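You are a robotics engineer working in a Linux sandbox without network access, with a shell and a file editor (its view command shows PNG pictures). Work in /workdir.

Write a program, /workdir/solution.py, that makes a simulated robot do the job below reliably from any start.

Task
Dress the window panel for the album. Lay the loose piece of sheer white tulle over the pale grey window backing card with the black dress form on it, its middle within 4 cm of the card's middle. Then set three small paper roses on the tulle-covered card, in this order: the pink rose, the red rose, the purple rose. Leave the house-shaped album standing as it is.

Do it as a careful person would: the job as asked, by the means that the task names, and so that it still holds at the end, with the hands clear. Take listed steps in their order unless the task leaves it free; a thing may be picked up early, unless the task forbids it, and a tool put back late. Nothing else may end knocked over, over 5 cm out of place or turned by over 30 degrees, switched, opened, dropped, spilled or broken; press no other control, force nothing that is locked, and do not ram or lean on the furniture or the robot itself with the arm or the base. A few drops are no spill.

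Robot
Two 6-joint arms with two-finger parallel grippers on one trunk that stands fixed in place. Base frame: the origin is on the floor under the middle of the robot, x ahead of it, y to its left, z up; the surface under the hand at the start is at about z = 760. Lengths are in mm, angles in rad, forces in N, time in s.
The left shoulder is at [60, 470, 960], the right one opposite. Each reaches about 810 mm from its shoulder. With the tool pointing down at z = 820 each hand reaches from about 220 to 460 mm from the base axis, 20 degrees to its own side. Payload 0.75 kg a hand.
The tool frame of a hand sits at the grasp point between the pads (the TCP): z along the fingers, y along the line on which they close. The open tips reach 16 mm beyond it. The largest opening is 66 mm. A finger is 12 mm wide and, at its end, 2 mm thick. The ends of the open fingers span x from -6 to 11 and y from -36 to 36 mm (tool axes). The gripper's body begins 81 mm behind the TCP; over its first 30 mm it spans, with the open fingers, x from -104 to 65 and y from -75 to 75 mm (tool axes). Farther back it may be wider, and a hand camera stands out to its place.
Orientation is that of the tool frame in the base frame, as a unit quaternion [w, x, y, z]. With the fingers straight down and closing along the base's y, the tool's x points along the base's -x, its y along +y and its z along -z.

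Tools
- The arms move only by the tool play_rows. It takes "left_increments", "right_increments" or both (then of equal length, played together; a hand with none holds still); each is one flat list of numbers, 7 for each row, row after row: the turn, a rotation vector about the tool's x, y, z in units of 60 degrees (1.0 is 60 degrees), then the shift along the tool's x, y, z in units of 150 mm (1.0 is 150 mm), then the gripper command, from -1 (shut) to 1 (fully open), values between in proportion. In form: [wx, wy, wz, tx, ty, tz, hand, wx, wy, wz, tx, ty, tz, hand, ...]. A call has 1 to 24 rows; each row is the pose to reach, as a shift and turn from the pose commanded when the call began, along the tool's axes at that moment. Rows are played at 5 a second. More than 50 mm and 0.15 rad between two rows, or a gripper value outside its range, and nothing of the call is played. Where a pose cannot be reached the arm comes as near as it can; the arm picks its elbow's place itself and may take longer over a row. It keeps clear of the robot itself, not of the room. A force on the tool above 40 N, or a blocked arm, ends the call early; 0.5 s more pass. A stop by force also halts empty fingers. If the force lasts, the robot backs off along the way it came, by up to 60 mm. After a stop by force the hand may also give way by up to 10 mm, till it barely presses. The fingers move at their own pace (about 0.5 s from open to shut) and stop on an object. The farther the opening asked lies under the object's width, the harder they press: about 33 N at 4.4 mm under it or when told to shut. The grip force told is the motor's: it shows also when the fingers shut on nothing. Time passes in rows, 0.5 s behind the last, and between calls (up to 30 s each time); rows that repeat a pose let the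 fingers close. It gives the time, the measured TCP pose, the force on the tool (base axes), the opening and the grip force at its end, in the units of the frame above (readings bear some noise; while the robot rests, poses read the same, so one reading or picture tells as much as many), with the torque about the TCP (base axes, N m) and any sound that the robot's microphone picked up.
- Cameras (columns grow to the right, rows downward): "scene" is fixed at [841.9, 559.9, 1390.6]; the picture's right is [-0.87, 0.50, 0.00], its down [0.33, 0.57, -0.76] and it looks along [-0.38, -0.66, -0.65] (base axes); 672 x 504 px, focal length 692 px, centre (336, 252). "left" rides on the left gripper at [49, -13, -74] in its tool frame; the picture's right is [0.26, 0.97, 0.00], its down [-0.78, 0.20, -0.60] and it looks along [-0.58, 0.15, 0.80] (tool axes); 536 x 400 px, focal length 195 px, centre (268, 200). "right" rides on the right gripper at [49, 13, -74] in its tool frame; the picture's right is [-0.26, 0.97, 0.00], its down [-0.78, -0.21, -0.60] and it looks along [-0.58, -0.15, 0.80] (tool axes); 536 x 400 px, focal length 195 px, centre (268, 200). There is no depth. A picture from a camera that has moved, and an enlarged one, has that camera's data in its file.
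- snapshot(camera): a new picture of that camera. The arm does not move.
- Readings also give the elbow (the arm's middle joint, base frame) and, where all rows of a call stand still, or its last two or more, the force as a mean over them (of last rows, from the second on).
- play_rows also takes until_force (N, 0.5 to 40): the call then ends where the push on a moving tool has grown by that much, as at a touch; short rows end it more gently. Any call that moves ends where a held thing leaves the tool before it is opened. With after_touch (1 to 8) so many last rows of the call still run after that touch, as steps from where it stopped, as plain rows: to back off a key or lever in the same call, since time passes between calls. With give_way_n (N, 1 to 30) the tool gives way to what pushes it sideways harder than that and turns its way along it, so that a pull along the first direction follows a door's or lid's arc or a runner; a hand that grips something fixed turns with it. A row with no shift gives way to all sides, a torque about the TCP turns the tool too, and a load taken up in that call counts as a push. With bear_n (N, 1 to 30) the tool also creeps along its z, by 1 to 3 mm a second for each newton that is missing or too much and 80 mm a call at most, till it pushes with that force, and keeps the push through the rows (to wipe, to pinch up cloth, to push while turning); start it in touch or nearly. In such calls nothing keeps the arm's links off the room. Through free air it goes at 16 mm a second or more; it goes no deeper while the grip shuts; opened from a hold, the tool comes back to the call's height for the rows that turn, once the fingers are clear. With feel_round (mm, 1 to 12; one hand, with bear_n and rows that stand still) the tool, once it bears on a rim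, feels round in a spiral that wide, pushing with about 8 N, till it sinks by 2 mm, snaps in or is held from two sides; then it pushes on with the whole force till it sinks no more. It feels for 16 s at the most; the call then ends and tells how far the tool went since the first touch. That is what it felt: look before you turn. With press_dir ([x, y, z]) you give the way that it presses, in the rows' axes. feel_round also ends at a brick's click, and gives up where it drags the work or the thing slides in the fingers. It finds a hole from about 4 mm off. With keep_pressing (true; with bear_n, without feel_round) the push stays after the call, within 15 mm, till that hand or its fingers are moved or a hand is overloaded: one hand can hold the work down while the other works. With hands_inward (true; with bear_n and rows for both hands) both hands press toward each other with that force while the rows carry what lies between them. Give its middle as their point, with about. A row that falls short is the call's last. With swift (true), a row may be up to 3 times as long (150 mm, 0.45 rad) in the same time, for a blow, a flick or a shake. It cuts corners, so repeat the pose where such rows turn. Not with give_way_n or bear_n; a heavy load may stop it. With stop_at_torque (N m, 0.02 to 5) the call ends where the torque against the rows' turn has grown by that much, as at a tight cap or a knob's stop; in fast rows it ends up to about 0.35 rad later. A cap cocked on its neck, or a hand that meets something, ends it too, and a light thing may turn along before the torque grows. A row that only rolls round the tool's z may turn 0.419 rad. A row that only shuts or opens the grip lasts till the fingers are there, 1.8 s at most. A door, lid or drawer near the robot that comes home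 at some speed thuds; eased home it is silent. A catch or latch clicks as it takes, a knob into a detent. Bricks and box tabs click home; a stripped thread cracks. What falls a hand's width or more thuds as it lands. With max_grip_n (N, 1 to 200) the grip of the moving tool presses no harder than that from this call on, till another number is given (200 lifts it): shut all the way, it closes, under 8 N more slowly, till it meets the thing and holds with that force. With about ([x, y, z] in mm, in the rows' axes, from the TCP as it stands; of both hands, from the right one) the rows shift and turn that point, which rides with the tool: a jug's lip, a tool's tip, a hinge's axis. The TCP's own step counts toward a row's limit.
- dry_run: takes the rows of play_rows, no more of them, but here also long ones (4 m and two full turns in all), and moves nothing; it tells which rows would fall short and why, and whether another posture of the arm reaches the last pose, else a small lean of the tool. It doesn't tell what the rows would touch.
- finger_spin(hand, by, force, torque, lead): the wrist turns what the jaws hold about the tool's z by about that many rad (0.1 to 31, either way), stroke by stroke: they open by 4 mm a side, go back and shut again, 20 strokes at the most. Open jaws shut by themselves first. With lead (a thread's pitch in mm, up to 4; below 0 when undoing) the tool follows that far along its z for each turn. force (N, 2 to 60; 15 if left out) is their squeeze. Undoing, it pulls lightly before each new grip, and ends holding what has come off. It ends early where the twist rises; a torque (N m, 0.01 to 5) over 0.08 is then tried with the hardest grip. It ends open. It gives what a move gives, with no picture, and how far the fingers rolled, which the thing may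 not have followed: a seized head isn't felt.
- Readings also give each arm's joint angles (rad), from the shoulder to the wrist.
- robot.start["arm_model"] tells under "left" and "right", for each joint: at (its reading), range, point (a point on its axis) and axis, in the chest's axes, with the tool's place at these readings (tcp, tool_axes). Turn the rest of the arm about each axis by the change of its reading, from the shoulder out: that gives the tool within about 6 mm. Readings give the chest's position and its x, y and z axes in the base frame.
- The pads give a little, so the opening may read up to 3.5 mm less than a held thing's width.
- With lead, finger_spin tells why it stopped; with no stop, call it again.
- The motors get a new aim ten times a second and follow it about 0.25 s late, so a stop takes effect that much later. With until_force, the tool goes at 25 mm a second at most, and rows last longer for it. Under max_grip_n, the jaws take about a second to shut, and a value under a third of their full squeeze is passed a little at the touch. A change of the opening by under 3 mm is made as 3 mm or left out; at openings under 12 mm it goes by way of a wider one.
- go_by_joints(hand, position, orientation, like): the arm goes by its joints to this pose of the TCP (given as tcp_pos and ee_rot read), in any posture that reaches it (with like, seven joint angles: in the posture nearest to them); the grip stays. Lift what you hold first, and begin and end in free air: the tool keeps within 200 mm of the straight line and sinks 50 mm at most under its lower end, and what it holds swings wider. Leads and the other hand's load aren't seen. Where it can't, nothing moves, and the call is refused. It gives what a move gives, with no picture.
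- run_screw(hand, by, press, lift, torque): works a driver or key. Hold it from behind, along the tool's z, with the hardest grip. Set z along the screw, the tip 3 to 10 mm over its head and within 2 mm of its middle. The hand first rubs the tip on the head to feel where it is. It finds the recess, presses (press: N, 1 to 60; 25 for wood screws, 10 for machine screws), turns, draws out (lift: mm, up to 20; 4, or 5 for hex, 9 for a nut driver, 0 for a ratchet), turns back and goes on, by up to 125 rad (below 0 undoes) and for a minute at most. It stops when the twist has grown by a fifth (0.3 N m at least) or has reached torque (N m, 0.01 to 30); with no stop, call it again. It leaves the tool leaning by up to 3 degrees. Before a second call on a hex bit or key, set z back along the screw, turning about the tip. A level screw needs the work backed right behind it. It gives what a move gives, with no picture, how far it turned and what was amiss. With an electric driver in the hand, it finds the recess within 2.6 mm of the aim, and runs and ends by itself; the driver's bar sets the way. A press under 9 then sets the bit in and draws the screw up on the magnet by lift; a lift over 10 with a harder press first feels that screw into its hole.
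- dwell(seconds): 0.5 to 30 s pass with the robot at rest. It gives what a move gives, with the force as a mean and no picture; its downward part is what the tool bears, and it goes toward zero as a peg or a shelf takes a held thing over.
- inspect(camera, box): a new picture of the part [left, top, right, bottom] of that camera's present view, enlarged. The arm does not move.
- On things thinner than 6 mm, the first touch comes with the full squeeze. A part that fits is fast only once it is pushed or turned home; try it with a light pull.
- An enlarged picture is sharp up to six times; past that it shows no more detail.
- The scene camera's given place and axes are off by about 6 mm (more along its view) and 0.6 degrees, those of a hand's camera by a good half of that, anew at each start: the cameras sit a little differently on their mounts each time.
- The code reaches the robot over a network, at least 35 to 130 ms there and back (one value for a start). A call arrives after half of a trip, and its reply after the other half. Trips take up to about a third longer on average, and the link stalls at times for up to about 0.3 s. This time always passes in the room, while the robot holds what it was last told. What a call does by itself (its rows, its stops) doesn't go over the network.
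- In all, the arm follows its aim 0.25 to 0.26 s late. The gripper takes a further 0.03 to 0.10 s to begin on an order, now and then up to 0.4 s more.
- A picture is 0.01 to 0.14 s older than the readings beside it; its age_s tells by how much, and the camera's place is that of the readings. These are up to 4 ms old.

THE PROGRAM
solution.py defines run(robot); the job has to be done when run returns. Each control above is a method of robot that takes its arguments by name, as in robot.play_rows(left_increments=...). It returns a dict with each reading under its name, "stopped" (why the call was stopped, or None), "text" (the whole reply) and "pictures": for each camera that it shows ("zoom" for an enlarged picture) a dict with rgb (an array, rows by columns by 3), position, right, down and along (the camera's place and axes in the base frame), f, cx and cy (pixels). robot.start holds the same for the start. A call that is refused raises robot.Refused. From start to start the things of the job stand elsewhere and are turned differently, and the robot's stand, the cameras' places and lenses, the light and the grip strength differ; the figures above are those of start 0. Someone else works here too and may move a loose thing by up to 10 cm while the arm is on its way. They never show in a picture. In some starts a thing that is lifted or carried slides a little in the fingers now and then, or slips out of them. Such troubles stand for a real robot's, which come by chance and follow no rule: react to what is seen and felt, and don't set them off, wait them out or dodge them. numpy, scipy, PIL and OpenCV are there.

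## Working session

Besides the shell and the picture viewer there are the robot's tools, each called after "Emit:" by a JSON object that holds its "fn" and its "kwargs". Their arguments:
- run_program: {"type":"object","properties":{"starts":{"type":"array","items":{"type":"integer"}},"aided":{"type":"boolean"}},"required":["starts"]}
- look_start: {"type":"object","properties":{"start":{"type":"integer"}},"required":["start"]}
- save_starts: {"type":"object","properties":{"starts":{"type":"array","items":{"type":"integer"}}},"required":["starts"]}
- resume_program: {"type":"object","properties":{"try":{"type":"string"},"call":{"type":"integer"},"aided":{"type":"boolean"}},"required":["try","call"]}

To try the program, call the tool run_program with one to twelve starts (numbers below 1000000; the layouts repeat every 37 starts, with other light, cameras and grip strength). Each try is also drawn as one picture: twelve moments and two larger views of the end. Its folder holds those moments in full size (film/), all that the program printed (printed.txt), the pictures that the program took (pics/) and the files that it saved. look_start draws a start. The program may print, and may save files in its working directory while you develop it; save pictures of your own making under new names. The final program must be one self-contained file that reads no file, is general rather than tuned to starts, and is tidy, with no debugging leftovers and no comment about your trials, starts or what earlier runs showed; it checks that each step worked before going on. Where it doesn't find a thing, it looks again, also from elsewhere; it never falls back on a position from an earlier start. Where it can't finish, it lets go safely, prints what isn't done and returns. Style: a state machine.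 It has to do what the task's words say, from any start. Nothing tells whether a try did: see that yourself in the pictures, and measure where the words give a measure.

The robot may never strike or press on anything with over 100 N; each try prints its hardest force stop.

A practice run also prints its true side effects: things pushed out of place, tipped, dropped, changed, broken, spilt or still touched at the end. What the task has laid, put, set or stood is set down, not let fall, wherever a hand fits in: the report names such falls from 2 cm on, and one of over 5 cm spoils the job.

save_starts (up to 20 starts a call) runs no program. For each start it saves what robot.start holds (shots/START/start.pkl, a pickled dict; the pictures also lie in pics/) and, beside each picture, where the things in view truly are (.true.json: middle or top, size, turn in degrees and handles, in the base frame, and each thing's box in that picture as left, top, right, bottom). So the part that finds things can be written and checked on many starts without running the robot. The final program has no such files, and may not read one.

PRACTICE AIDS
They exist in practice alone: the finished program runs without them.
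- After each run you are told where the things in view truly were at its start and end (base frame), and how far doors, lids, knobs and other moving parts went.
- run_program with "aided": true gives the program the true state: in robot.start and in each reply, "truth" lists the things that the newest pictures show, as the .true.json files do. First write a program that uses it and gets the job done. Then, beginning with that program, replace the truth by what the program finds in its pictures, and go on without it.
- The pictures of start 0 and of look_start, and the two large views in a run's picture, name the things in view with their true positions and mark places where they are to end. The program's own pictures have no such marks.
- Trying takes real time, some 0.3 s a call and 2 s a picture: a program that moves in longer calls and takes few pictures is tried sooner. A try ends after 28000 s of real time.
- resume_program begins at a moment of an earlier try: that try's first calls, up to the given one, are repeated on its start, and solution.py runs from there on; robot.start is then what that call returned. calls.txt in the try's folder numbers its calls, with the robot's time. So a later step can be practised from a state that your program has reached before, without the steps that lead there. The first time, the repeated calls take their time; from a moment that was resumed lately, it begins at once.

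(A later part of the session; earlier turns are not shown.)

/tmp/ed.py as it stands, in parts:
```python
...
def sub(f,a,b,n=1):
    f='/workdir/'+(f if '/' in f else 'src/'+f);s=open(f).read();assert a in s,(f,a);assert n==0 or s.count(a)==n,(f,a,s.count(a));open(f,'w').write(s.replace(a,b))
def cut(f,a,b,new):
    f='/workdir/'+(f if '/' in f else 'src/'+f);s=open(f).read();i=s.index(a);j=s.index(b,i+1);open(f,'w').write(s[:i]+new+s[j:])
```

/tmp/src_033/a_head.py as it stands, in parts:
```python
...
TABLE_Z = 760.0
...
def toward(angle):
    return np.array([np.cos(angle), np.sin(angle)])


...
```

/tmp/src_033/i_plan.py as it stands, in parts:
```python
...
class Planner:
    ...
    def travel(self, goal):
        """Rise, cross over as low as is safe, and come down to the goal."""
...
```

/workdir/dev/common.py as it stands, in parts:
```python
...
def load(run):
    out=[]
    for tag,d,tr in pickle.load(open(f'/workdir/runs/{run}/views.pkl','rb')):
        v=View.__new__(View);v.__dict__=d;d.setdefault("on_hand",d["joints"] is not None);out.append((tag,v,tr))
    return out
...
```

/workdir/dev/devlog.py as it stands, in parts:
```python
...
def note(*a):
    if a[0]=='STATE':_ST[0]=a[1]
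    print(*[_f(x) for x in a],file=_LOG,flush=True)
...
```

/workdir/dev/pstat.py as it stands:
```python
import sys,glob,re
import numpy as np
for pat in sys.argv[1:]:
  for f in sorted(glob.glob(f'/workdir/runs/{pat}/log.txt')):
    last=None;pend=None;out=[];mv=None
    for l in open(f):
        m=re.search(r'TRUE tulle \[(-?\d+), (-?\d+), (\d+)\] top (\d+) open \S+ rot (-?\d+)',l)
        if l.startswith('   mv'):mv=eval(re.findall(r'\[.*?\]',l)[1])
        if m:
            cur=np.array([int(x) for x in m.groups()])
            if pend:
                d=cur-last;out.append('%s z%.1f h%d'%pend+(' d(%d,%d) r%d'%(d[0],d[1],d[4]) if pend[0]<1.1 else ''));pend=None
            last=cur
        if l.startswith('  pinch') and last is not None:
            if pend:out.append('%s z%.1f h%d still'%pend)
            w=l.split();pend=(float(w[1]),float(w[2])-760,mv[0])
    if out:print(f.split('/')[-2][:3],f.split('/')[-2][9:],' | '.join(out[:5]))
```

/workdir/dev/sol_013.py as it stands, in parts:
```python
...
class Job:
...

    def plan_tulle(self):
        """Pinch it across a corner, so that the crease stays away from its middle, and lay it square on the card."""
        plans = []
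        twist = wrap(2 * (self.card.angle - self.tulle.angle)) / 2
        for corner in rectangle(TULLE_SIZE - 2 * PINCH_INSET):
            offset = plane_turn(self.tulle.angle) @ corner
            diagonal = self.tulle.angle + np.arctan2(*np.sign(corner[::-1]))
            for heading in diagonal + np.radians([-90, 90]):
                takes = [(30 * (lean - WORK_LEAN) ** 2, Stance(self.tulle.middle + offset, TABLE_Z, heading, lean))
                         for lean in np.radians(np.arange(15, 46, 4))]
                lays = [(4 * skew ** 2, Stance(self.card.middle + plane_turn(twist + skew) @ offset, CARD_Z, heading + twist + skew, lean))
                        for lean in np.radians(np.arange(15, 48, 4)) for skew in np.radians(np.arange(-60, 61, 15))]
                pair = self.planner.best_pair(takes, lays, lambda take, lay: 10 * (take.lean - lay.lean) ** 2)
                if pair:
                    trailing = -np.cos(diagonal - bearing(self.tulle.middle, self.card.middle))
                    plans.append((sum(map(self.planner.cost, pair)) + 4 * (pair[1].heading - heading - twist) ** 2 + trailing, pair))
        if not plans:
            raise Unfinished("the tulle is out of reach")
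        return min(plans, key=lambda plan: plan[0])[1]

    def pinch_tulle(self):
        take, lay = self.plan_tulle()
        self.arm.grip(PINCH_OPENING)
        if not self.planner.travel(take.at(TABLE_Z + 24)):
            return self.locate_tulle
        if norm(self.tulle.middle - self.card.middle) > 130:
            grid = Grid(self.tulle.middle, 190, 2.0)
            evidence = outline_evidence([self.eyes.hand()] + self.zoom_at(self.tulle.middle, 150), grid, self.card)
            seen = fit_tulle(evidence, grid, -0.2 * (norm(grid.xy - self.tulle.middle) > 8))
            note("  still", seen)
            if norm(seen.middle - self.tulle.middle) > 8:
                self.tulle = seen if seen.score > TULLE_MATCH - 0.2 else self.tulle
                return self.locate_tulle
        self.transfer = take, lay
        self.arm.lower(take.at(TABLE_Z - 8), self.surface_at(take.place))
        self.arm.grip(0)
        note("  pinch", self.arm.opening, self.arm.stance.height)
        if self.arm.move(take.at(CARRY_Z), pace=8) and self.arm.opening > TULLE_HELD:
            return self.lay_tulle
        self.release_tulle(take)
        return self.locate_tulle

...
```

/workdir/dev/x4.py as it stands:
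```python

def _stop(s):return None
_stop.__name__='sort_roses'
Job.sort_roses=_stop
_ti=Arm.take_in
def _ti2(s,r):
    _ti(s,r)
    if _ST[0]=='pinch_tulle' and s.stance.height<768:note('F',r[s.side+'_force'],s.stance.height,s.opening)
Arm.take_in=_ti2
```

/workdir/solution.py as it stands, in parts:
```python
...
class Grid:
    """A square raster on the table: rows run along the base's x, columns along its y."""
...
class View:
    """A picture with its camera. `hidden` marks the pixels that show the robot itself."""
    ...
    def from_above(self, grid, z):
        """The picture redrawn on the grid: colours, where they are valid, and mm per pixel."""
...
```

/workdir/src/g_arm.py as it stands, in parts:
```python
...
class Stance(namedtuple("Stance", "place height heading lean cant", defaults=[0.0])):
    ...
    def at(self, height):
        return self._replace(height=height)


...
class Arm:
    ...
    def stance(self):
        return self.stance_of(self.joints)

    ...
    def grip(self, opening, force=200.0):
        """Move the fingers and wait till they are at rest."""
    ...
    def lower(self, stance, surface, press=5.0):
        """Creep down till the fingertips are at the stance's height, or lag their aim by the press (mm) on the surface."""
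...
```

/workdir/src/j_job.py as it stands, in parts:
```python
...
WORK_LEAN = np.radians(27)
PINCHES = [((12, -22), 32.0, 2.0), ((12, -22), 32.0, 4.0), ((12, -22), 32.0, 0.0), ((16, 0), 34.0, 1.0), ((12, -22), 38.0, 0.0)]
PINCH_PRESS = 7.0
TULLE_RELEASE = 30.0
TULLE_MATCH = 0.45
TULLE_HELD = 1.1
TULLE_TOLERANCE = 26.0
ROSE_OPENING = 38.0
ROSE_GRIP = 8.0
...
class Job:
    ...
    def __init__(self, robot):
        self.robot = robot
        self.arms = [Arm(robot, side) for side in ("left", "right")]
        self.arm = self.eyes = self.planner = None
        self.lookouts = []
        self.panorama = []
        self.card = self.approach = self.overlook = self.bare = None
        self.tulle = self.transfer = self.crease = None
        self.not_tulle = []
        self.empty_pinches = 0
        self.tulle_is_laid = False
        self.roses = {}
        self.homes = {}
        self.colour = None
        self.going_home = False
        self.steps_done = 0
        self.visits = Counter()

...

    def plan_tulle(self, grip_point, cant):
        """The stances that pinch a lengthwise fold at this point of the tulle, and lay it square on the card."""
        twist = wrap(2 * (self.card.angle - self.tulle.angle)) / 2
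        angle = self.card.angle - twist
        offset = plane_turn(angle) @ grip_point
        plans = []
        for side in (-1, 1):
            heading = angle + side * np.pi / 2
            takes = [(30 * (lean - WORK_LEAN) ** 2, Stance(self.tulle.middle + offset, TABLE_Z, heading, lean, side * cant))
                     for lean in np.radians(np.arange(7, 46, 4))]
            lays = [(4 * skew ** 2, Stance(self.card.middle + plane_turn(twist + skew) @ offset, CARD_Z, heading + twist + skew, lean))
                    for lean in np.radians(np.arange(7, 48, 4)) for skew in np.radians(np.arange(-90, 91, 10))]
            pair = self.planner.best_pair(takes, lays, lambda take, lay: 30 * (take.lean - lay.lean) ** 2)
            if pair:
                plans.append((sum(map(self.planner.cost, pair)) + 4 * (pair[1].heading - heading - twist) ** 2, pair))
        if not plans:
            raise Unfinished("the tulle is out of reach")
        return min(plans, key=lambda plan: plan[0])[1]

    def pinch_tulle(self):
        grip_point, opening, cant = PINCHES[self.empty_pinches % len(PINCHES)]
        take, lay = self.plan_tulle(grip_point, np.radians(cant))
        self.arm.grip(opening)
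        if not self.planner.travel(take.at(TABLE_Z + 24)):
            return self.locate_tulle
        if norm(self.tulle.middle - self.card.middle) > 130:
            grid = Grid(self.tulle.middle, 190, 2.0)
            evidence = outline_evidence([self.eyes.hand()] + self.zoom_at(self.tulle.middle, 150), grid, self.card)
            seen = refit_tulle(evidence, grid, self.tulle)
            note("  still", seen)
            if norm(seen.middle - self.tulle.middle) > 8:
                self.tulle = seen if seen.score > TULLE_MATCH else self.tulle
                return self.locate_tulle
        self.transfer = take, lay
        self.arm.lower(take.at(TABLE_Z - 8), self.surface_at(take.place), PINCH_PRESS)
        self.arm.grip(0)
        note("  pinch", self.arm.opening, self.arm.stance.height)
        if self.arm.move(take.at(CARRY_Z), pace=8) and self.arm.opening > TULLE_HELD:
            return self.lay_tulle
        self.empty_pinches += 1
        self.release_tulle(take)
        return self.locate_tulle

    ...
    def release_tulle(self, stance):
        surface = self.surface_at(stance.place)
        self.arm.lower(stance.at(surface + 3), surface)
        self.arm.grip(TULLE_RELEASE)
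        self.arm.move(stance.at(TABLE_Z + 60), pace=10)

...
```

Emit:
{"fn": "run_program", "kwargs": {"starts": [126,4,0,97,46], "aided": true}}

```text
start 126: the program ran to its end; ended at 170 s after 112 calls; force stops 0; side effects: none; picture: runs/035_start126/film.png
truly, at the start (base frame, mm): tulle piece middle [304.0, 17.0, 763.0], its own corners [[258.0, 71.0, 760.0], [266.0, -36.0, 760.0], [348.0, -36.0, 760.0], [340.0, 71.0, 760.0]], 100% lying open; window backing top [467.0, 22.0, 763.0], turned -92.0 degrees; paper rose middle [343.0, 167.0, 764.0], turned -48.0 degrees; paper rose middle [514.0, 346.0, 764.0], turned -9.0 degrees; paper rose middle [388.0, 292.0, 764.0], turned -123.0 degrees; mini album middle [529.0, -200.0, 866.0], turned 20.0 degrees; large tulle bow knot middle [494.0, -243.0, 954.0], turned to -0.2 degrees (shut 0.0, open 188.0); large tulle bow middle [492.0, -253.0, 956.0], its own corners [[549.0, -241.0, 946.0], [481.0, -259.0, 978.0], [467.0, -267.0, 923.0], [440.0, -266.0, 932.0]], 33% lying open; dotted album page middle [528.0, -199.0, 850.0], turned to 2.8 degrees (shut 0.0, open 255.0); flowered album page middle [531.0, -216.0, 850.0], turned to 9.6 degrees (shut 0.0, open 255.0); striped album page middle [529.0, -222.0, 847.0], turned to 8.5 degrees (shut 0.0, open 255.0); small tulle bow middle [580.0, -232.0, 969.0], its own corners [[560.0, -246.0, 995.0], [579.0, -239.0, 999.0], [603.0, -234.0, 994.0], [549.0, -248.0, 987.0]], 23% lying open; small tulle bow knot middle [580.0, -228.0, 954.0], turned to -0.1 degrees (shut 0.0, open 188.0); album cover middle [539.0, -252.0, 860.0], turned to 24.8 degrees (shut 0.0, open 255.0); window backing middle [467.0, 22.0, 762.0], turned -90.0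 degrees; craft mat top [527.0, -68.0, 761.0], turned -90.0 degrees
truly, at the end (base frame, mm): tulle piece middle [465.0, 25.0, 771.0], its own corners [[430.0, 86.0, 763.0], [423.0, -21.0, 763.0], [488.0, -34.0, 766.0], [510.0, 68.0, 763.0]], 96% lying open; window backing top [467.0, 22.0, 763.0], turned -92.0 degrees; paper rose middle [343.0, 167.0, 764.0], turned -48.0 degrees; paper rose middle [514.0, 346.0, 764.0], turned -9.0 degrees; paper rose middle [388.0, 292.0, 764.0], turned -123.0 degrees; mini album middle [529.0, -200.0, 866.0], turned 20.0 degrees; large tulle bow middle [492.0, -253.0, 956.0], its own corners [[549.0, -241.0, 946.0], [481.0, -259.0, 978.0], [467.0, -267.0, 923.0], [440.0, -266.0, 932.0]], 33% lying open; large tulle bow knot middle [494.0, -243.0, 954.0], turned to -0.2 degrees (shut 0.0, open 188.0); small tulle bow middle [580.0, -232.0, 969.0], its own corners [[560.0, -246.0, 995.0], [579.0, -239.0, 999.0], [603.0, -234.0, 994.0], [549.0, -248.0, 987.0]], 23% lying open; album cover middle [539.0, -252.0, 860.0], turned to 24.8 degrees (shut 0.0, open 255.0); small tulle bow knot middle [580.0, -228.0, 954.0], turned to -0.1 degrees (shut 0.0, open 188.0); striped album page middle [529.0, -222.0, 847.0], turned to 8.5 degrees (shut 0.0, open 255.0); flowered album page middle [531.0, -216.0, 850.0], turned to 9.6 degrees (shut 0.0, open 255.0); window frame middle [554.0, 605.0, 761.0], turned -93.0 degrees; dotted album page middle [528.0, -199.0, 850.0], turned to 2.8 degrees (shut 0.0, open 255.0)
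truly, parts that move: large tulle bow knot turns from 0 (shut) to 188 (open) degrees: -0.2 at the start, -0.2 to -0.2 on the way, -0.2 at the end; dotted album page turns from 0 (shut) to 255 (open) degrees: 2.8 at the start, 2.8 to 2.8 on the way, 2.8 at the end; flowered album page turns from 0 (shut) to 255 (open) degrees: 9.6 at the start, 9.6 to 9.6 on the way, 9.6 at the end; striped album page turns from 0 (shut) to 255 (open) degrees: 8.5 at the start, 8.5 to 8.5 on the way, 8.5 at the end; small tulle bow knot turns from 0 (shut) to 188 (open) degrees: -0.1 at the start, -0.1 to -0.1 on the way, -0.1 at the end; album cover turns from 0 (shut) to 255 (open) degrees: 24.8 at the start, 24.8 to 24.8 on the way, 24.8 at the end

start 4: the program ran to its end; ended at 134 s after 86 calls; force stops 0; side effects: none; picture: runs/035_start4/film.png
truly, at the start (base frame, mm): tulle piece middle [304.0, 17.0, 763.0], its own corners [[258.0, 71.0, 760.0], [266.0, -36.0, 760.0], [348.0, -36.0, 760.0], [340.0, 71.0, 760.0]], 100% lying open; window backing top [467.0, 22.0, 763.0], turned -92.0 degrees; paper rose middle [388.0, 286.0, 764.0], turned 136.0 degrees; paper rose middle [573.0, 373.0, 764.0], turned -46.0 degrees; paper rose middle [296.0, 250.0, 764.0], turned -98.0 degrees; mini album middle [630.0, -195.0, 866.0], turned 53.0 degrees; craft mat top [527.0, -68.0, 761.0], turned -90.0 degrees; window backing middle [467.0, 22.0, 762.0], turned -90.0 degrees; large tulle bow knot middle [623.0, -251.0, 954.0], turned to -0.2 degrees (shut 0.0, open 188.0); dotted album page middle [628.0, -195.0, 850.0], turned to 2.7 degrees (shut 0.0, open 255.0); large tulle bow middle [627.0, -260.0, 956.0], its own corners [[669.0, -219.0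, 946.0], [621.0, -271.0, 978.0], [613.0, -285.0, 923.0], [590.0, -298.0, 932.0]], 32% lying open; flowered album page middle [640.0, -207.0, 850.0], turned to 9.6 degrees (shut 0.0, open 255.0); striped album page middle [642.0, -214.0, 847.0], turned to 8.4 degrees (shut 0.0, open 255.0); small tulle bow knot middle [688.0, -192.0, 954.0], turned to -0.1 degrees (shut 0.0, open 188.0); small tulle bow middle [690.0, -195.0, 969.0], its own corners [[681.0, -218.0, 995.0], [693.0, -201.0, 999.0], [710.0, -184.0, 994.0], [673.0, -225.0, 987.0]], 24% lying open; album cover middle [666.0, -233.0, 860.0], turned to 24.8 degrees (shut 0.0, open 255.0)
truly, at the end (base frame, mm): tulle piece middle [241.0, 28.0, 760.0], its own corners [[211.0, 92.0, 751.0], [192.0, -14.0, 749.0], [268.0, -35.0, 760.0], [289.0, 70.0, 762.0]], 100% lying open; window backing top [467.0, 22.0, 763.0], turned -92.0 degrees; paper rose middle [388.0, 286.0, 764.0], turned 136.0 degrees; paper rose middle [573.0, 373.0, 764.0], turned -46.0 degrees; paper rose middle [296.0, 250.0, 764.0], turned -98.0 degrees; mini album middle [630.0, -195.0, 866.0], turned 53.0 degrees; large tulle bow middle [627.0, -260.0, 956.0], its own corners [[669.0, -219.0, 946.0], [621.0, -271.0, 978.0], [613.0, -285.0, 923.0], [590.0, -298.0, 932.0]], 32% lying open; large tulle bow knot middle [623.0, -251.0, 954.0], turned to -0.2 degrees (shut 0.0, open 188.0); window frame middle [554.0, 605.0, 761.0], turned -93.0 degrees
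truly, parts that move: large tulle bow knot turns from 0 (shut) to 188 (open) degrees: -0.2 at the start, -0.2 to -0.2 on the way, -0.2 at the end; dotted album page turns from 0 (shut) to 255 (open) degrees: 2.7 at the start, 2.7 to 2.7 on the way, 2.7 at the end; flowered album page turns from 0 (shut) to 255 (open) degrees: 9.6 at the start, 9.6 to 9.6 on the way, 9.6 at the end; striped album page turns from 0 (shut) to 255 (open) degrees: 8.4 at the start, 8.4 to 8.4 on the way, 8.4 at the end; small tulle bow knot turns from 0 (shut) to 188 (open) degrees: -0.1 at the start, -0.1 to -0.1 on the way, -0.1 at the end; album cover turns from 0 (shut) to 255 (open) degrees: 24.8 at the start, 24.8 to 24.8 on the way, 24.8 at the end
Not done: lay the tulle, set the pink rose, set the red rose, set the purple rose (the tulle is out of reach).

start 0: the program ran to its end; ended at 136 s after 85 calls; force stops 0; side effects: none; picture: runs/035_start0/film.png
truly, at the start (base frame, mm): tulle piece middle [304.0, 17.0, 763.0], its own corners [[258.0, 71.0, 760.0], [266.0, -36.0, 760.0], [348.0, -36.0, 760.0], [340.0, 71.0, 760.0]], 100% lying open; window backing top [467.0, 22.0, 763.0], turned -92.0 degrees; paper rose middle [415.0, 207.0, 764.0], turned 115.0 degrees; paper rose middle [546.0, 249.0, 764.0], turned 24.0 degrees; paper rose middle [457.0, 311.0, 764.0], turned -127.0 degrees; mini album middle [611.0, -225.0, 866.0], turned -86.0 degrees; large tulle bow middle [570.0, -175.0, 956.0], its own corners [[566.0, -233.0, 946.0], [568.0, -162.0, 978.0], [565.0, -146.0, 923.0], [573.0, -121.0, 932.0]], 31% lying open; window backing middle [467.0, 22.0, 762.0], turned -90.0 degrees; large tulle bow knot middle [579.0, -179.0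, 954.0], turned to -0.1 degrees (shut 0.0, open 188.0); small tulle bow middle [566.0, -265.0, 969.0], its own corners [[558.0, -241.0, 995.0], [560.0, -262.0, 999.0], [558.0, -286.0, 994.0], [559.0, -231.0, 987.0]], 23% lying open; small tulle bow knot middle [570.0, -266.0, 954.0], turned to -0.0 degrees (shut 0.0, open 188.0); album cover middle [558.0, -220.0, 860.0], turned to 24.8 degrees (shut 0.0, open 255.0); striped album page middle [590.0, -219.0, 847.0], turned to 8.5 degrees (shut 0.0, open 255.0); flowered album page middle [595.0, -223.0, 850.0], turned to 9.6 degrees (shut 0.0, open 255.0); craft mat top [527.0, -68.0, 761.0], turned -90.0 degrees; dotted album page middle [613.0, -224.0, 850.0], turned to 2.7 degrees (shut 0.0, open 255.0)
truly, at the end (base frame, mm): tulle piece middle [239.0, 26.0, 760.0], its own corners [[207.0, 88.0, 751.0], [193.0, -19.0, 750.0], [271.0, -36.0, 760.0], [285.0, 71.0, 762.0]], 100% lying open; window backing top [467.0, 22.0, 763.0], turned -92.0 degrees; paper rose middle [415.0, 207.0, 764.0], turned 115.0 degrees; paper rose middle [546.0, 249.0, 764.0], turned 24.0 degrees; paper rose middle [457.0, 311.0, 764.0], turned -127.0 degrees; mini album middle [611.0, -225.0, 866.0], turned -86.0 degrees; small tulle bow middle [566.0, -265.0, 969.0], its own corners [[558.0, -241.0, 995.0], [560.0, -262.0, 999.0], [558.0, -286.0, 994.0], [559.0, -231.0, 987.0]], 23% lying open; small tulle bow knot middle [570.0, -266.0, 954.0], turned to -0.0 degrees (shut 0.0, open 188.0); album cover middle [558.0, -220.0, 860.0], turned to 24.8 degrees (shut 0.0, open 255.0); large tulle bow knot middle [579.0, -179.0, 954.0], turned to -0.1 degrees (shut 0.0, open 188.0); large tulle bow middle [570.0, -175.0, 956.0], its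 own corners [[566.0, -233.0, 946.0], [568.0, -162.0, 978.0], [565.0, -146.0, 923.0], [573.0, -121.0, 932.0]], 31% lying open; flowered album page middle [595.0, -223.0, 850.0], turned to 9.6 degrees (shut 0.0, open 255.0); striped album page middle [590.0, -219.0, 847.0], turned to 8.5 degrees (shut 0.0, open 255.0); dotted album page middle [613.0, -224.0, 850.0], turned to 2.7 degrees (shut 0.0, open 255.0)
truly, parts that move: large tulle bow knot turns from 0 (shut) to 188 (open) degrees: -0.1 at the start, -0.1 to -0.1 on the way, -0.1 at the end; small tulle bow knot turns from 0 (shut) to 188 (open) degrees: -0 at the start, -0 to -0 on the way, -0 at the end; album cover turns from 0 (shut) to 255 (open) degrees: 24.8 at the start, 24.8 to 24.8 on the way, 24.8 at the end; striped album page turns from 0 (shut) to 255 (open) degrees: 8.5 at the start, 8.5 to 8.5 on the way, 8.5 at the end; flowered album page turns from 0 (shut) to 255 (open) degrees: 9.6 at the start, 9.6 to 9.6 on the way, 9.6 at the end; dotted album page turns from 0 (shut) to 255 (open) degrees: 2.7 at the start, 2.7 to 2.7 on the way, 2.7 at the end
Not done: lay the tulle, set the pink rose, set the red rose, set the purple rose (the tulle is out of reach).

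start 97: the program ran to its end; ended at 174 s after 113 calls; force stops 0; side effects: none; picture: runs/035_start97/film.png
truly, at the start (base frame, mm): tulle piece middle [304.0, 17.0, 763.0], its own corners [[258.0, 71.0, 760.0], [266.0, -36.0, 760.0], [348.0, -36.0, 760.0], [340.0, 71.0, 760.0]], 100% lying open; window backing top [467.0, 22.0, 763.0], turned -92.0 degrees; paper rose middle [310.0, 268.0, 764.0], turned 131.0 degrees; paper rose middle [540.0, 374.0, 764.0], turned 160.0 degrees; paper rose middle [395.0, 334.0, 764.0], turned 128.0 degrees; mini album middle [517.0, -255.0, 865.0], turned 13.0 degrees; large tulle bow middle [474.0, -304.0, 955.0], its own corners [[532.0, -300.0, 946.0], [462.0, -309.0, 977.0], [447.0, -314.0, 923.0], [421.0, -310.0, 931.0]], 33% lying open; dotted album page middle [516.0, -253.0, 850.0], turned to 1.4 degrees (shut 0.0, open 255.0); small tulle bow middle [564.0, -294.0, 969.0], its own corners [[541.0, -306.0, 994.0], [562.0, -301.0, 998.0], [586.0, -299.0, 994.0], [531.0, -307.0, 986.0]], 23% lying open; small tulle bow knot middle [564.0, -290.0, 953.0], turned to -0.1 degrees (shut 0.0, open 188.0); flowered album page middle [517.0, -271.0, 850.0], turned to 9.3 degrees (shut 0.0, open 255.0); striped album page middle [514.0, -276.0, 847.0], turned to 8.0 degrees (shut 0.0, open 255.0); album cover middle [521.0, -307.0, 859.0], turned to 24.3 degrees (shut 0.0, open 255.0); window backing middle [467.0, 22.0, 762.0], turned -90.0 degrees; craft mat top [527.0, -68.0, 761.0], turned -90.0 degrees; card tag middle [758.0, 230.0, 761.0], turned -92.0 degrees
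truly, at the end (base frame, mm): tulle piece middle [475.0, 25.0, 769.0], its own corners [[439.0, 85.0, 763.0], [434.0, -22.0, 763.0], [503.0, -34.0, 766.0], [519.0, 69.0, 762.0]], 100% lying open; window backing top [467.0, 22.0, 763.0], turned -92.0 degrees; paper rose middle [310.0, 268.0, 764.0], turned 131.0 degrees; paper rose middle [540.0, 374.0, 764.0], turned 160.0 degrees; paper rose middle [395.0, 334.0, 764.0], turned 128.0 degrees; mini album middle [517.0, -255.0, 865.0], turned 13.0 degrees; large tulle bow middle [474.0, -304.0, 955.0], its own corners [[532.0, -300.0, 945.0], [462.0, -309.0, 977.0], [447.0, -314.0, 923.0], [421.0, -310.0, 931.0]], 33% lying open; small tulle bow middle [564.0, -294.0, 969.0], its own corners [[541.0, -306.0, 994.0], [562.0, -301.0, 998.0], [586.0, -299.0, 994.0], [531.0, -307.0, 986.0]], 23% lying open; album cover middle [521.0, -307.0, 859.0], turned to 24.4 degrees (shut 0.0, open 255.0); striped album page middle [514.0, -276.0, 847.0], turned to 8.0 degrees (shut 0.0, open 255.0); flowered album page middle [517.0, -271.0, 850.0], turned to 9.3 degrees (shut 0.0, open 255.0); dotted album page middle [516.0, -253.0, 850.0], turned to 1.4 degrees (shut 0.0, open 255.0)
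truly, parts that move: dotted album page turns from 0 (shut) to 255 (open) degrees: 1.4 at the start, 1.4 to 1.4 on the way, 1.4 at the end; small tulle bow knot turns from 0 (shut) to 188 (open) degrees: -0.1 at the start, -0.1 to -0.1 on the way, -0.1 at the end; flowered album page turns from 0 (shut) to 255 (open) degrees: 9.3 at the start, 9.3 to 9.3 on the way, 9.3 at the end; striped album page turns from 0 (shut) to 255 (open) degrees: 8 at the start, 8 to 8 on the way, 8 at the end; album cover turns from 0 (shut) to 255 (open) degrees: 24.3 at the start, 24.3 to 24.4 on the way, 24.4 at the end

start 46: the program ran to its end; ended at 176 s after 115 calls; force stops 0; side effects: none; picture: runs/035_start46/film.png
truly, at the start (base frame, mm): tulle piece middle [304.0, 17.0, 763.0], its own corners [[258.0, 71.0, 760.0], [266.0, -36.0, 760.0], [348.0, -36.0, 760.0], [340.0, 71.0, 760.0]], 100% lying open; window backing top [467.0, 22.0, 763.0], turned -92.0 degrees; paper rose middle [387.0, 241.0, 764.0], turned 34.0 degrees; paper rose middle [568.0, 312.0, 764.0], turned -27.0 degrees; paper rose middle [287.0, 333.0, 764.0], turned -87.0 degrees; mini album middle [557.0, -236.0, 866.0], turned -148.0 degrees; small tulle bow middle [501.0, -215.0, 969.0], its own corners [[518.0, -196.0, 995.0], [501.0, -208.0, 999.0], [478.0, -217.0, 994.0], [528.0, -193.0, 987.0]], 24% lying open; small tulle bow knot middle [502.0, -219.0, 954.0], turned to -0.1 degrees (shut 0.0, open 188.0); album cover middle [537.0, -187.0, 860.0], turned to 24.8 degrees (shut 0.0, open 255.0); large tulle bow knot middle [583.0, -187.0, 954.0], turned to -0.2 degrees (shut 0.0, open 188.0); large tulle bow middle [583.0, -177.0, 956.0], its own corners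 [[529.0, -199.0, 946.0], [593.0, -169.0, 978.0], [605.0, -158.0, 923.0], [631.0, -154.0, 932.0]], 33% lying open; flowered album page middle [552.0, -221.0, 850.0], turned to 9.6 degrees (shut 0.0, open 255.0); striped album page middle [553.0, -215.0, 847.0], turned to 8.4 degrees (shut 0.0, open 255.0); dotted album page middle [559.0, -237.0, 850.0], turned to 2.8 degrees (shut 0.0, open 255.0); window backing middle [467.0, 22.0, 762.0], turned -90.0 degrees; card tag middle [593.0, -196.0, 825.0], turned -159.0 degrees
truly, at the end (base frame, mm): tulle piece middle [476.0, 28.0, 770.0], its own corners [[426.0, 77.0, 763.0], [449.0, -27.0, 763.0], [515.0, -23.0, 765.0], [508.0, 82.0, 763.0]], 98% lying open; window backing top [467.0, 22.0, 763.0], turned -92.0 degrees; paper rose middle [387.0, 241.0, 764.0], turned 34.0 degrees; paper rose middle [568.0, 312.0, 764.0], turned -27.0 degrees; paper rose middle [287.0, 333.0, 764.0], turned -87.0 degrees; mini album middle [557.0, -236.0, 866.0], turned -148.0 degrees; small tulle bow middle [501.0, -215.0, 969.0], its own corners [[518.0, -196.0, 995.0], [501.0, -208.0, 999.0], [478.0, -217.0, 994.0], [528.0, -193.0, 987.0]], 24% lying open; dotted album page middle [559.0, -237.0, 850.0], turned to 2.7 degrees (shut 0.0, open 255.0); flowered album page middle [552.0, -221.0, 850.0], turned to 9.6 degrees (shut 0.0, open 255.0); large tulle bow knot middle [583.0, -187.0, 954.0], turned to -0.2 degrees (shut 0.0, open 188.0); striped album page middle [553.0, -215.0, 847.0], turned to 8.4 degrees (shut 0.0, open 255.0); album cover middle [537.0, -187.0, 860.0], turned to 24.8 degrees (shut 0.0, open 255.0); large tulle bow middle [583.0, -177.0, 956.0], its own corners [[529.0, -199.0, 946.0], [593.0, -169.0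, 978.0], [605.0, -158.0, 923.0], [631.0, -154.0, 932.0]], 33% lying open; card tag middle [593.0, -196.0, 825.0], turned -159.0 degrees
truly, parts that move: small tulle bow knot turns from 0 (shut) to 188 (open) degrees: -0.1 at the start, -0.1 to -0.1 on the way, -0.1 at the end; album cover turns from 0 (shut) to 255 (open) degrees: 24.8 at the start, 24.8 to 24.8 on the way, 24.8 at the end; large tulle bow knot turns from 0 (shut) to 188 (open) degrees: -0.2 at the start, -0.2 to -0.2 on the way, -0.2 at the end; flowered album page turns from 0 (shut) to 255 (open) degrees: 9.6 at the start, 9.6 to 9.6 on the way, 9.6 at the end; striped album page turns from 0 (shut) to 255 (open) degrees: 8.4 at the start, 8.4 to 8.4 on the way, 8.4 at the end; dotted album page turns from 0 (shut) to 255 (open) degrees: 2.8 at the start, 2.7 to 2.8 on the way, 2.7 at the end
```

```bash
cd /workdir; python dev/pstat.py '035*'; for s in 4 97; do grep -B14 -m1 '  pinch ' runs/035_start$s/log.txt | grep '^F' | tr '\n' ';'; echo; done; python - <<'EOF'
import pickle,numpy as np,os,sys,cv2
os.chdir('/tmp');sys.path.insert(0,'/workdir')
import solution as S
ims=[]
for r in ('035_start4','035_start97','035_start46'):
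    K=pickle.load(open(f'/workdir/runs/{r}/views.pkl','rb'))
    row=[]
    for want in ('pinch_tulle','locate_tulle','locate_tulle_z'):
        tag,d,tr=next(k for k in K if k[0]==want)
        v=S.View.__new__(S.View);v.__dict__=d
        g=S.Grid((302,17),75,0.35);c,val,_=v.from_above(g,762)
        c=c.mean(2);lo,hi=np.percentile(c[val],[2,99]);row.append(np.clip((c-lo)/(hi-lo)*255,0,255))
    ims.append(np.hstack(row))
cv2.imwrite('/workdir/dev/m2.png',np.vstack(ims[:2]))
EOF
```

```text
035 0 0.0 z1.3 h-85 d(-34,1) r-2 | 0.0 z0.7 h-90 d(-31,8) r-9
035 126 0.0 z1.7 h-85 d(-30,3) r-7 | 0.0 z1.7 h-95 d(-31,7) r-11 | 1.6 z1.5 h-105
035 4 0.0 z1.1 h-85 d(-30,3) r-6 | 0.0 z1.4 h-95 d(-33,8) r-9
035 46 0.0 z0.6 h-85 d(-32,3) r-4 | 0.0 z2.0 h-90 d(3,4) r7 | 1.6 z0.6 h-85
035 97 0.0 z2.0 h-85 d(-31,-2) r-5 | 0.0 z2.0 h-90 d(-28,4) r-8 | 1.6 z2.2 h-100
F [-6.7, 12.3, 5.1] 766.56 31.9;F [-8.1, 13.6, 4.3] 764.08 31.9;F [-5.3, 9.6, 6.4] 761.92 31.9;F [-6.1, 9.2, 8.1] 761.77 31.9;F [-2.6, 3.5, 8.6] 761.54 31.9;F [-4.4, 6.1, 10.4] 761.42 31.9;F [-6.0, 10.5, 8.4] 761.11 0.0;
F [-5.8, 9.9, 5.0] 764.96 32.0;F [-2.5, 4.4, 5.9] 763.35 32.0;F [-2.6, 6.4, 7.1] 762.25 32.0;F [-7.1, 9.7, 9.5] 762.24 31.9;F [-7.5, 11.4, 10.4] 762.44 31.9;F [-5.3, 8.7, 9.1] 761.95 0.0;[ WARN:0@0.601] global loadsave.cpp:1063 imwrite_ Unsupported depth image for selected encoder is fallbacked to CV_8U.
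```

View /workdir/dev/m2.png

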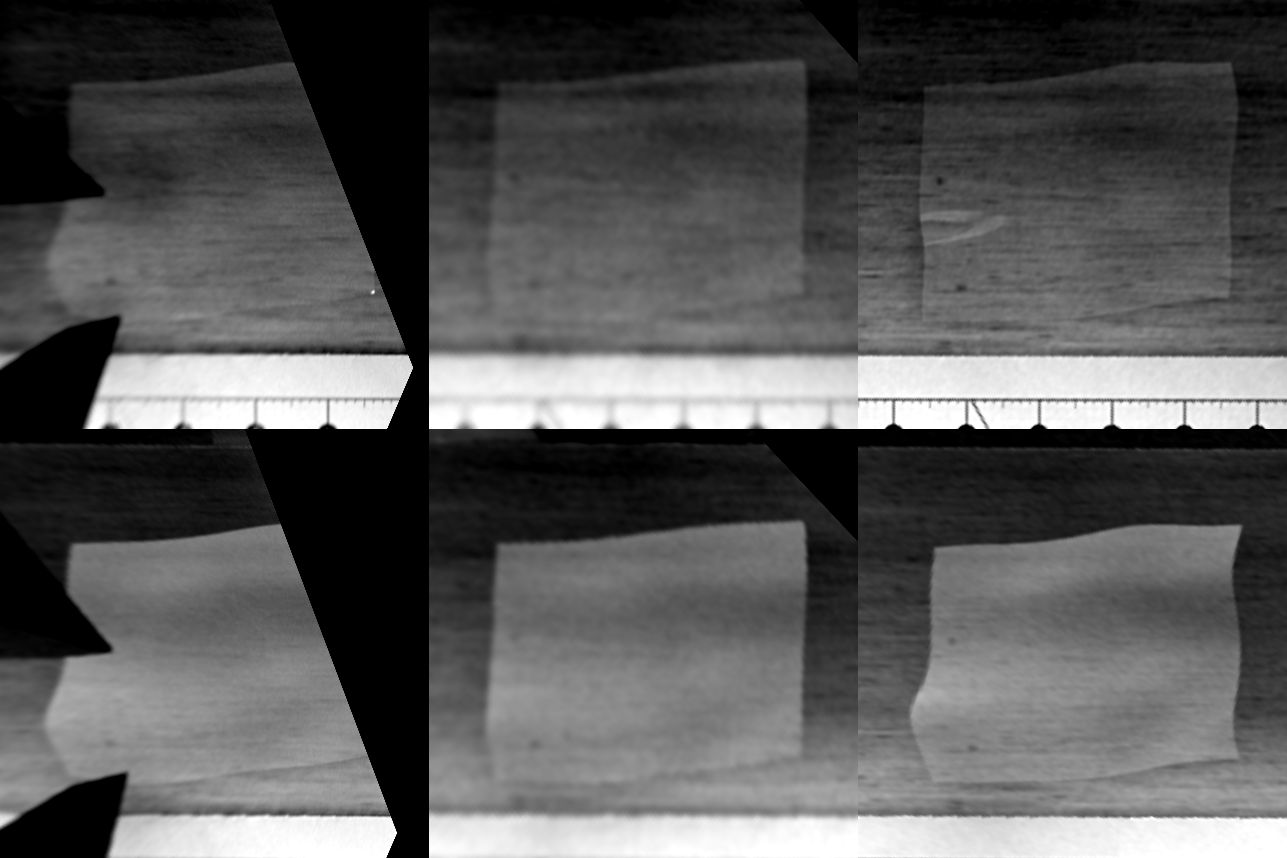

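```bash
cd /workdir; python - <<'EOF'
import sys; sys.path.insert(0,'dev')
from ed import *
cut('j_job.py','PINCHES = ','PINCH_PRESS','''PINCH_POINT = np.array([12.0, -22.0])
PINCH_OPENINGS = (32.0, 33.0, 35.0, 38.0)
PINCH_CANT = np.radians(0.6)
''')
sub('j_job.py','def plan_tulle(self, grip_point, cant):','def plan_tulle(self):')
sub('j_job.py','''pinch a lengthwise fold at this point of the tulle, and lay''','''pinch a lengthwise fold of the tulle, and lay''')
sub('j_job.py','@ grip_point','@ PINCH_POINT')
sub('j_job.py','side * cant))','side * PINCH_CANT))')
cut('j_job.py','        grip_point, opening, cant = ','        if not self.planner.travel(take.at(TABLE_Z + 24))','''        take, lay = self.plan_tulle()
        take = self.levelled(take)
        self.arm.grip(PINCH_OPENINGS[self.empty_pinches % len(PINCH_OPENINGS)])
''')
sub('j_job.py','''    def pinch_tulle(self):''','''    def levelled(self, take):
        """Both fingertips have to bear on the tulle. In an empty pinch it follows the lower one, which is then raised."""
        if self.empty_pinch is not None:
            dragged = (take.place - self.empty_pinch.place) @ toward(self.empty_pinch.heading + np.pi / 2)
            self.cant_trim -= PINCH_CANT * np.clip(dragged / 10, -1, 1)
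            note("NB dragged", dragged, np.degrees(self.cant_trim))
            self.empty_pinch = None
        return take._replace(cant=take.cant + self.cant_trim)

    def pinch_tulle(self):''')
sub('j_job.py','''        self.empty_pinches += 1
        self.release_tulle(take)
''','''        self.empty_pinches, self.empty_pinch = self.empty_pinches + 1, take
        self.release_tulle(take)
''')
sub('j_job.py','''        self.arm.lower(stance.at(surface + 3), surface)
        self.arm.grip(TULLE_RELEASE)''','''        if self.arm.opening > EMPTY_GRIP:
            self.arm.lower(stance.at(surface + 3), surface)
        self.arm.grip(TULLE_RELEASE)''')
sub('j_job.py','''TULLE_HELD = 1.1
''','''TULLE_HELD = 1.1
EMPTY_GRIP = 0.25
''')
sub('j_job.py','''        self.empty_pinches = 0
''','''        self.empty_pinches = 0
        self.empty_pinch = None
        self.cant_trim = 0.0
''')
EOF
sh dev/build.sh dev/x4.py; grep -h -A1 '  pinch 0\.' runs/0[23]*/log.txt | grep mv | awk '{print $NF}' | sort | uniq -c; echo; for f in runs/0[23]*/log.txt; do awk '/STATE/{s=$2} s=="lay_tulle" && /mv/ && $NF<10 {m=$NF} s!="lay_tulle" && m!="" {print m; m=""}' $f; done | sort | uniq -c | tr '\n' ';'
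```

```text
     46 0.0
      1 0.4
      1 0.6

      6 0.0;     11 1.5;     27 1.6;      3 1.7;      5 1.8;      2 1.9;
```

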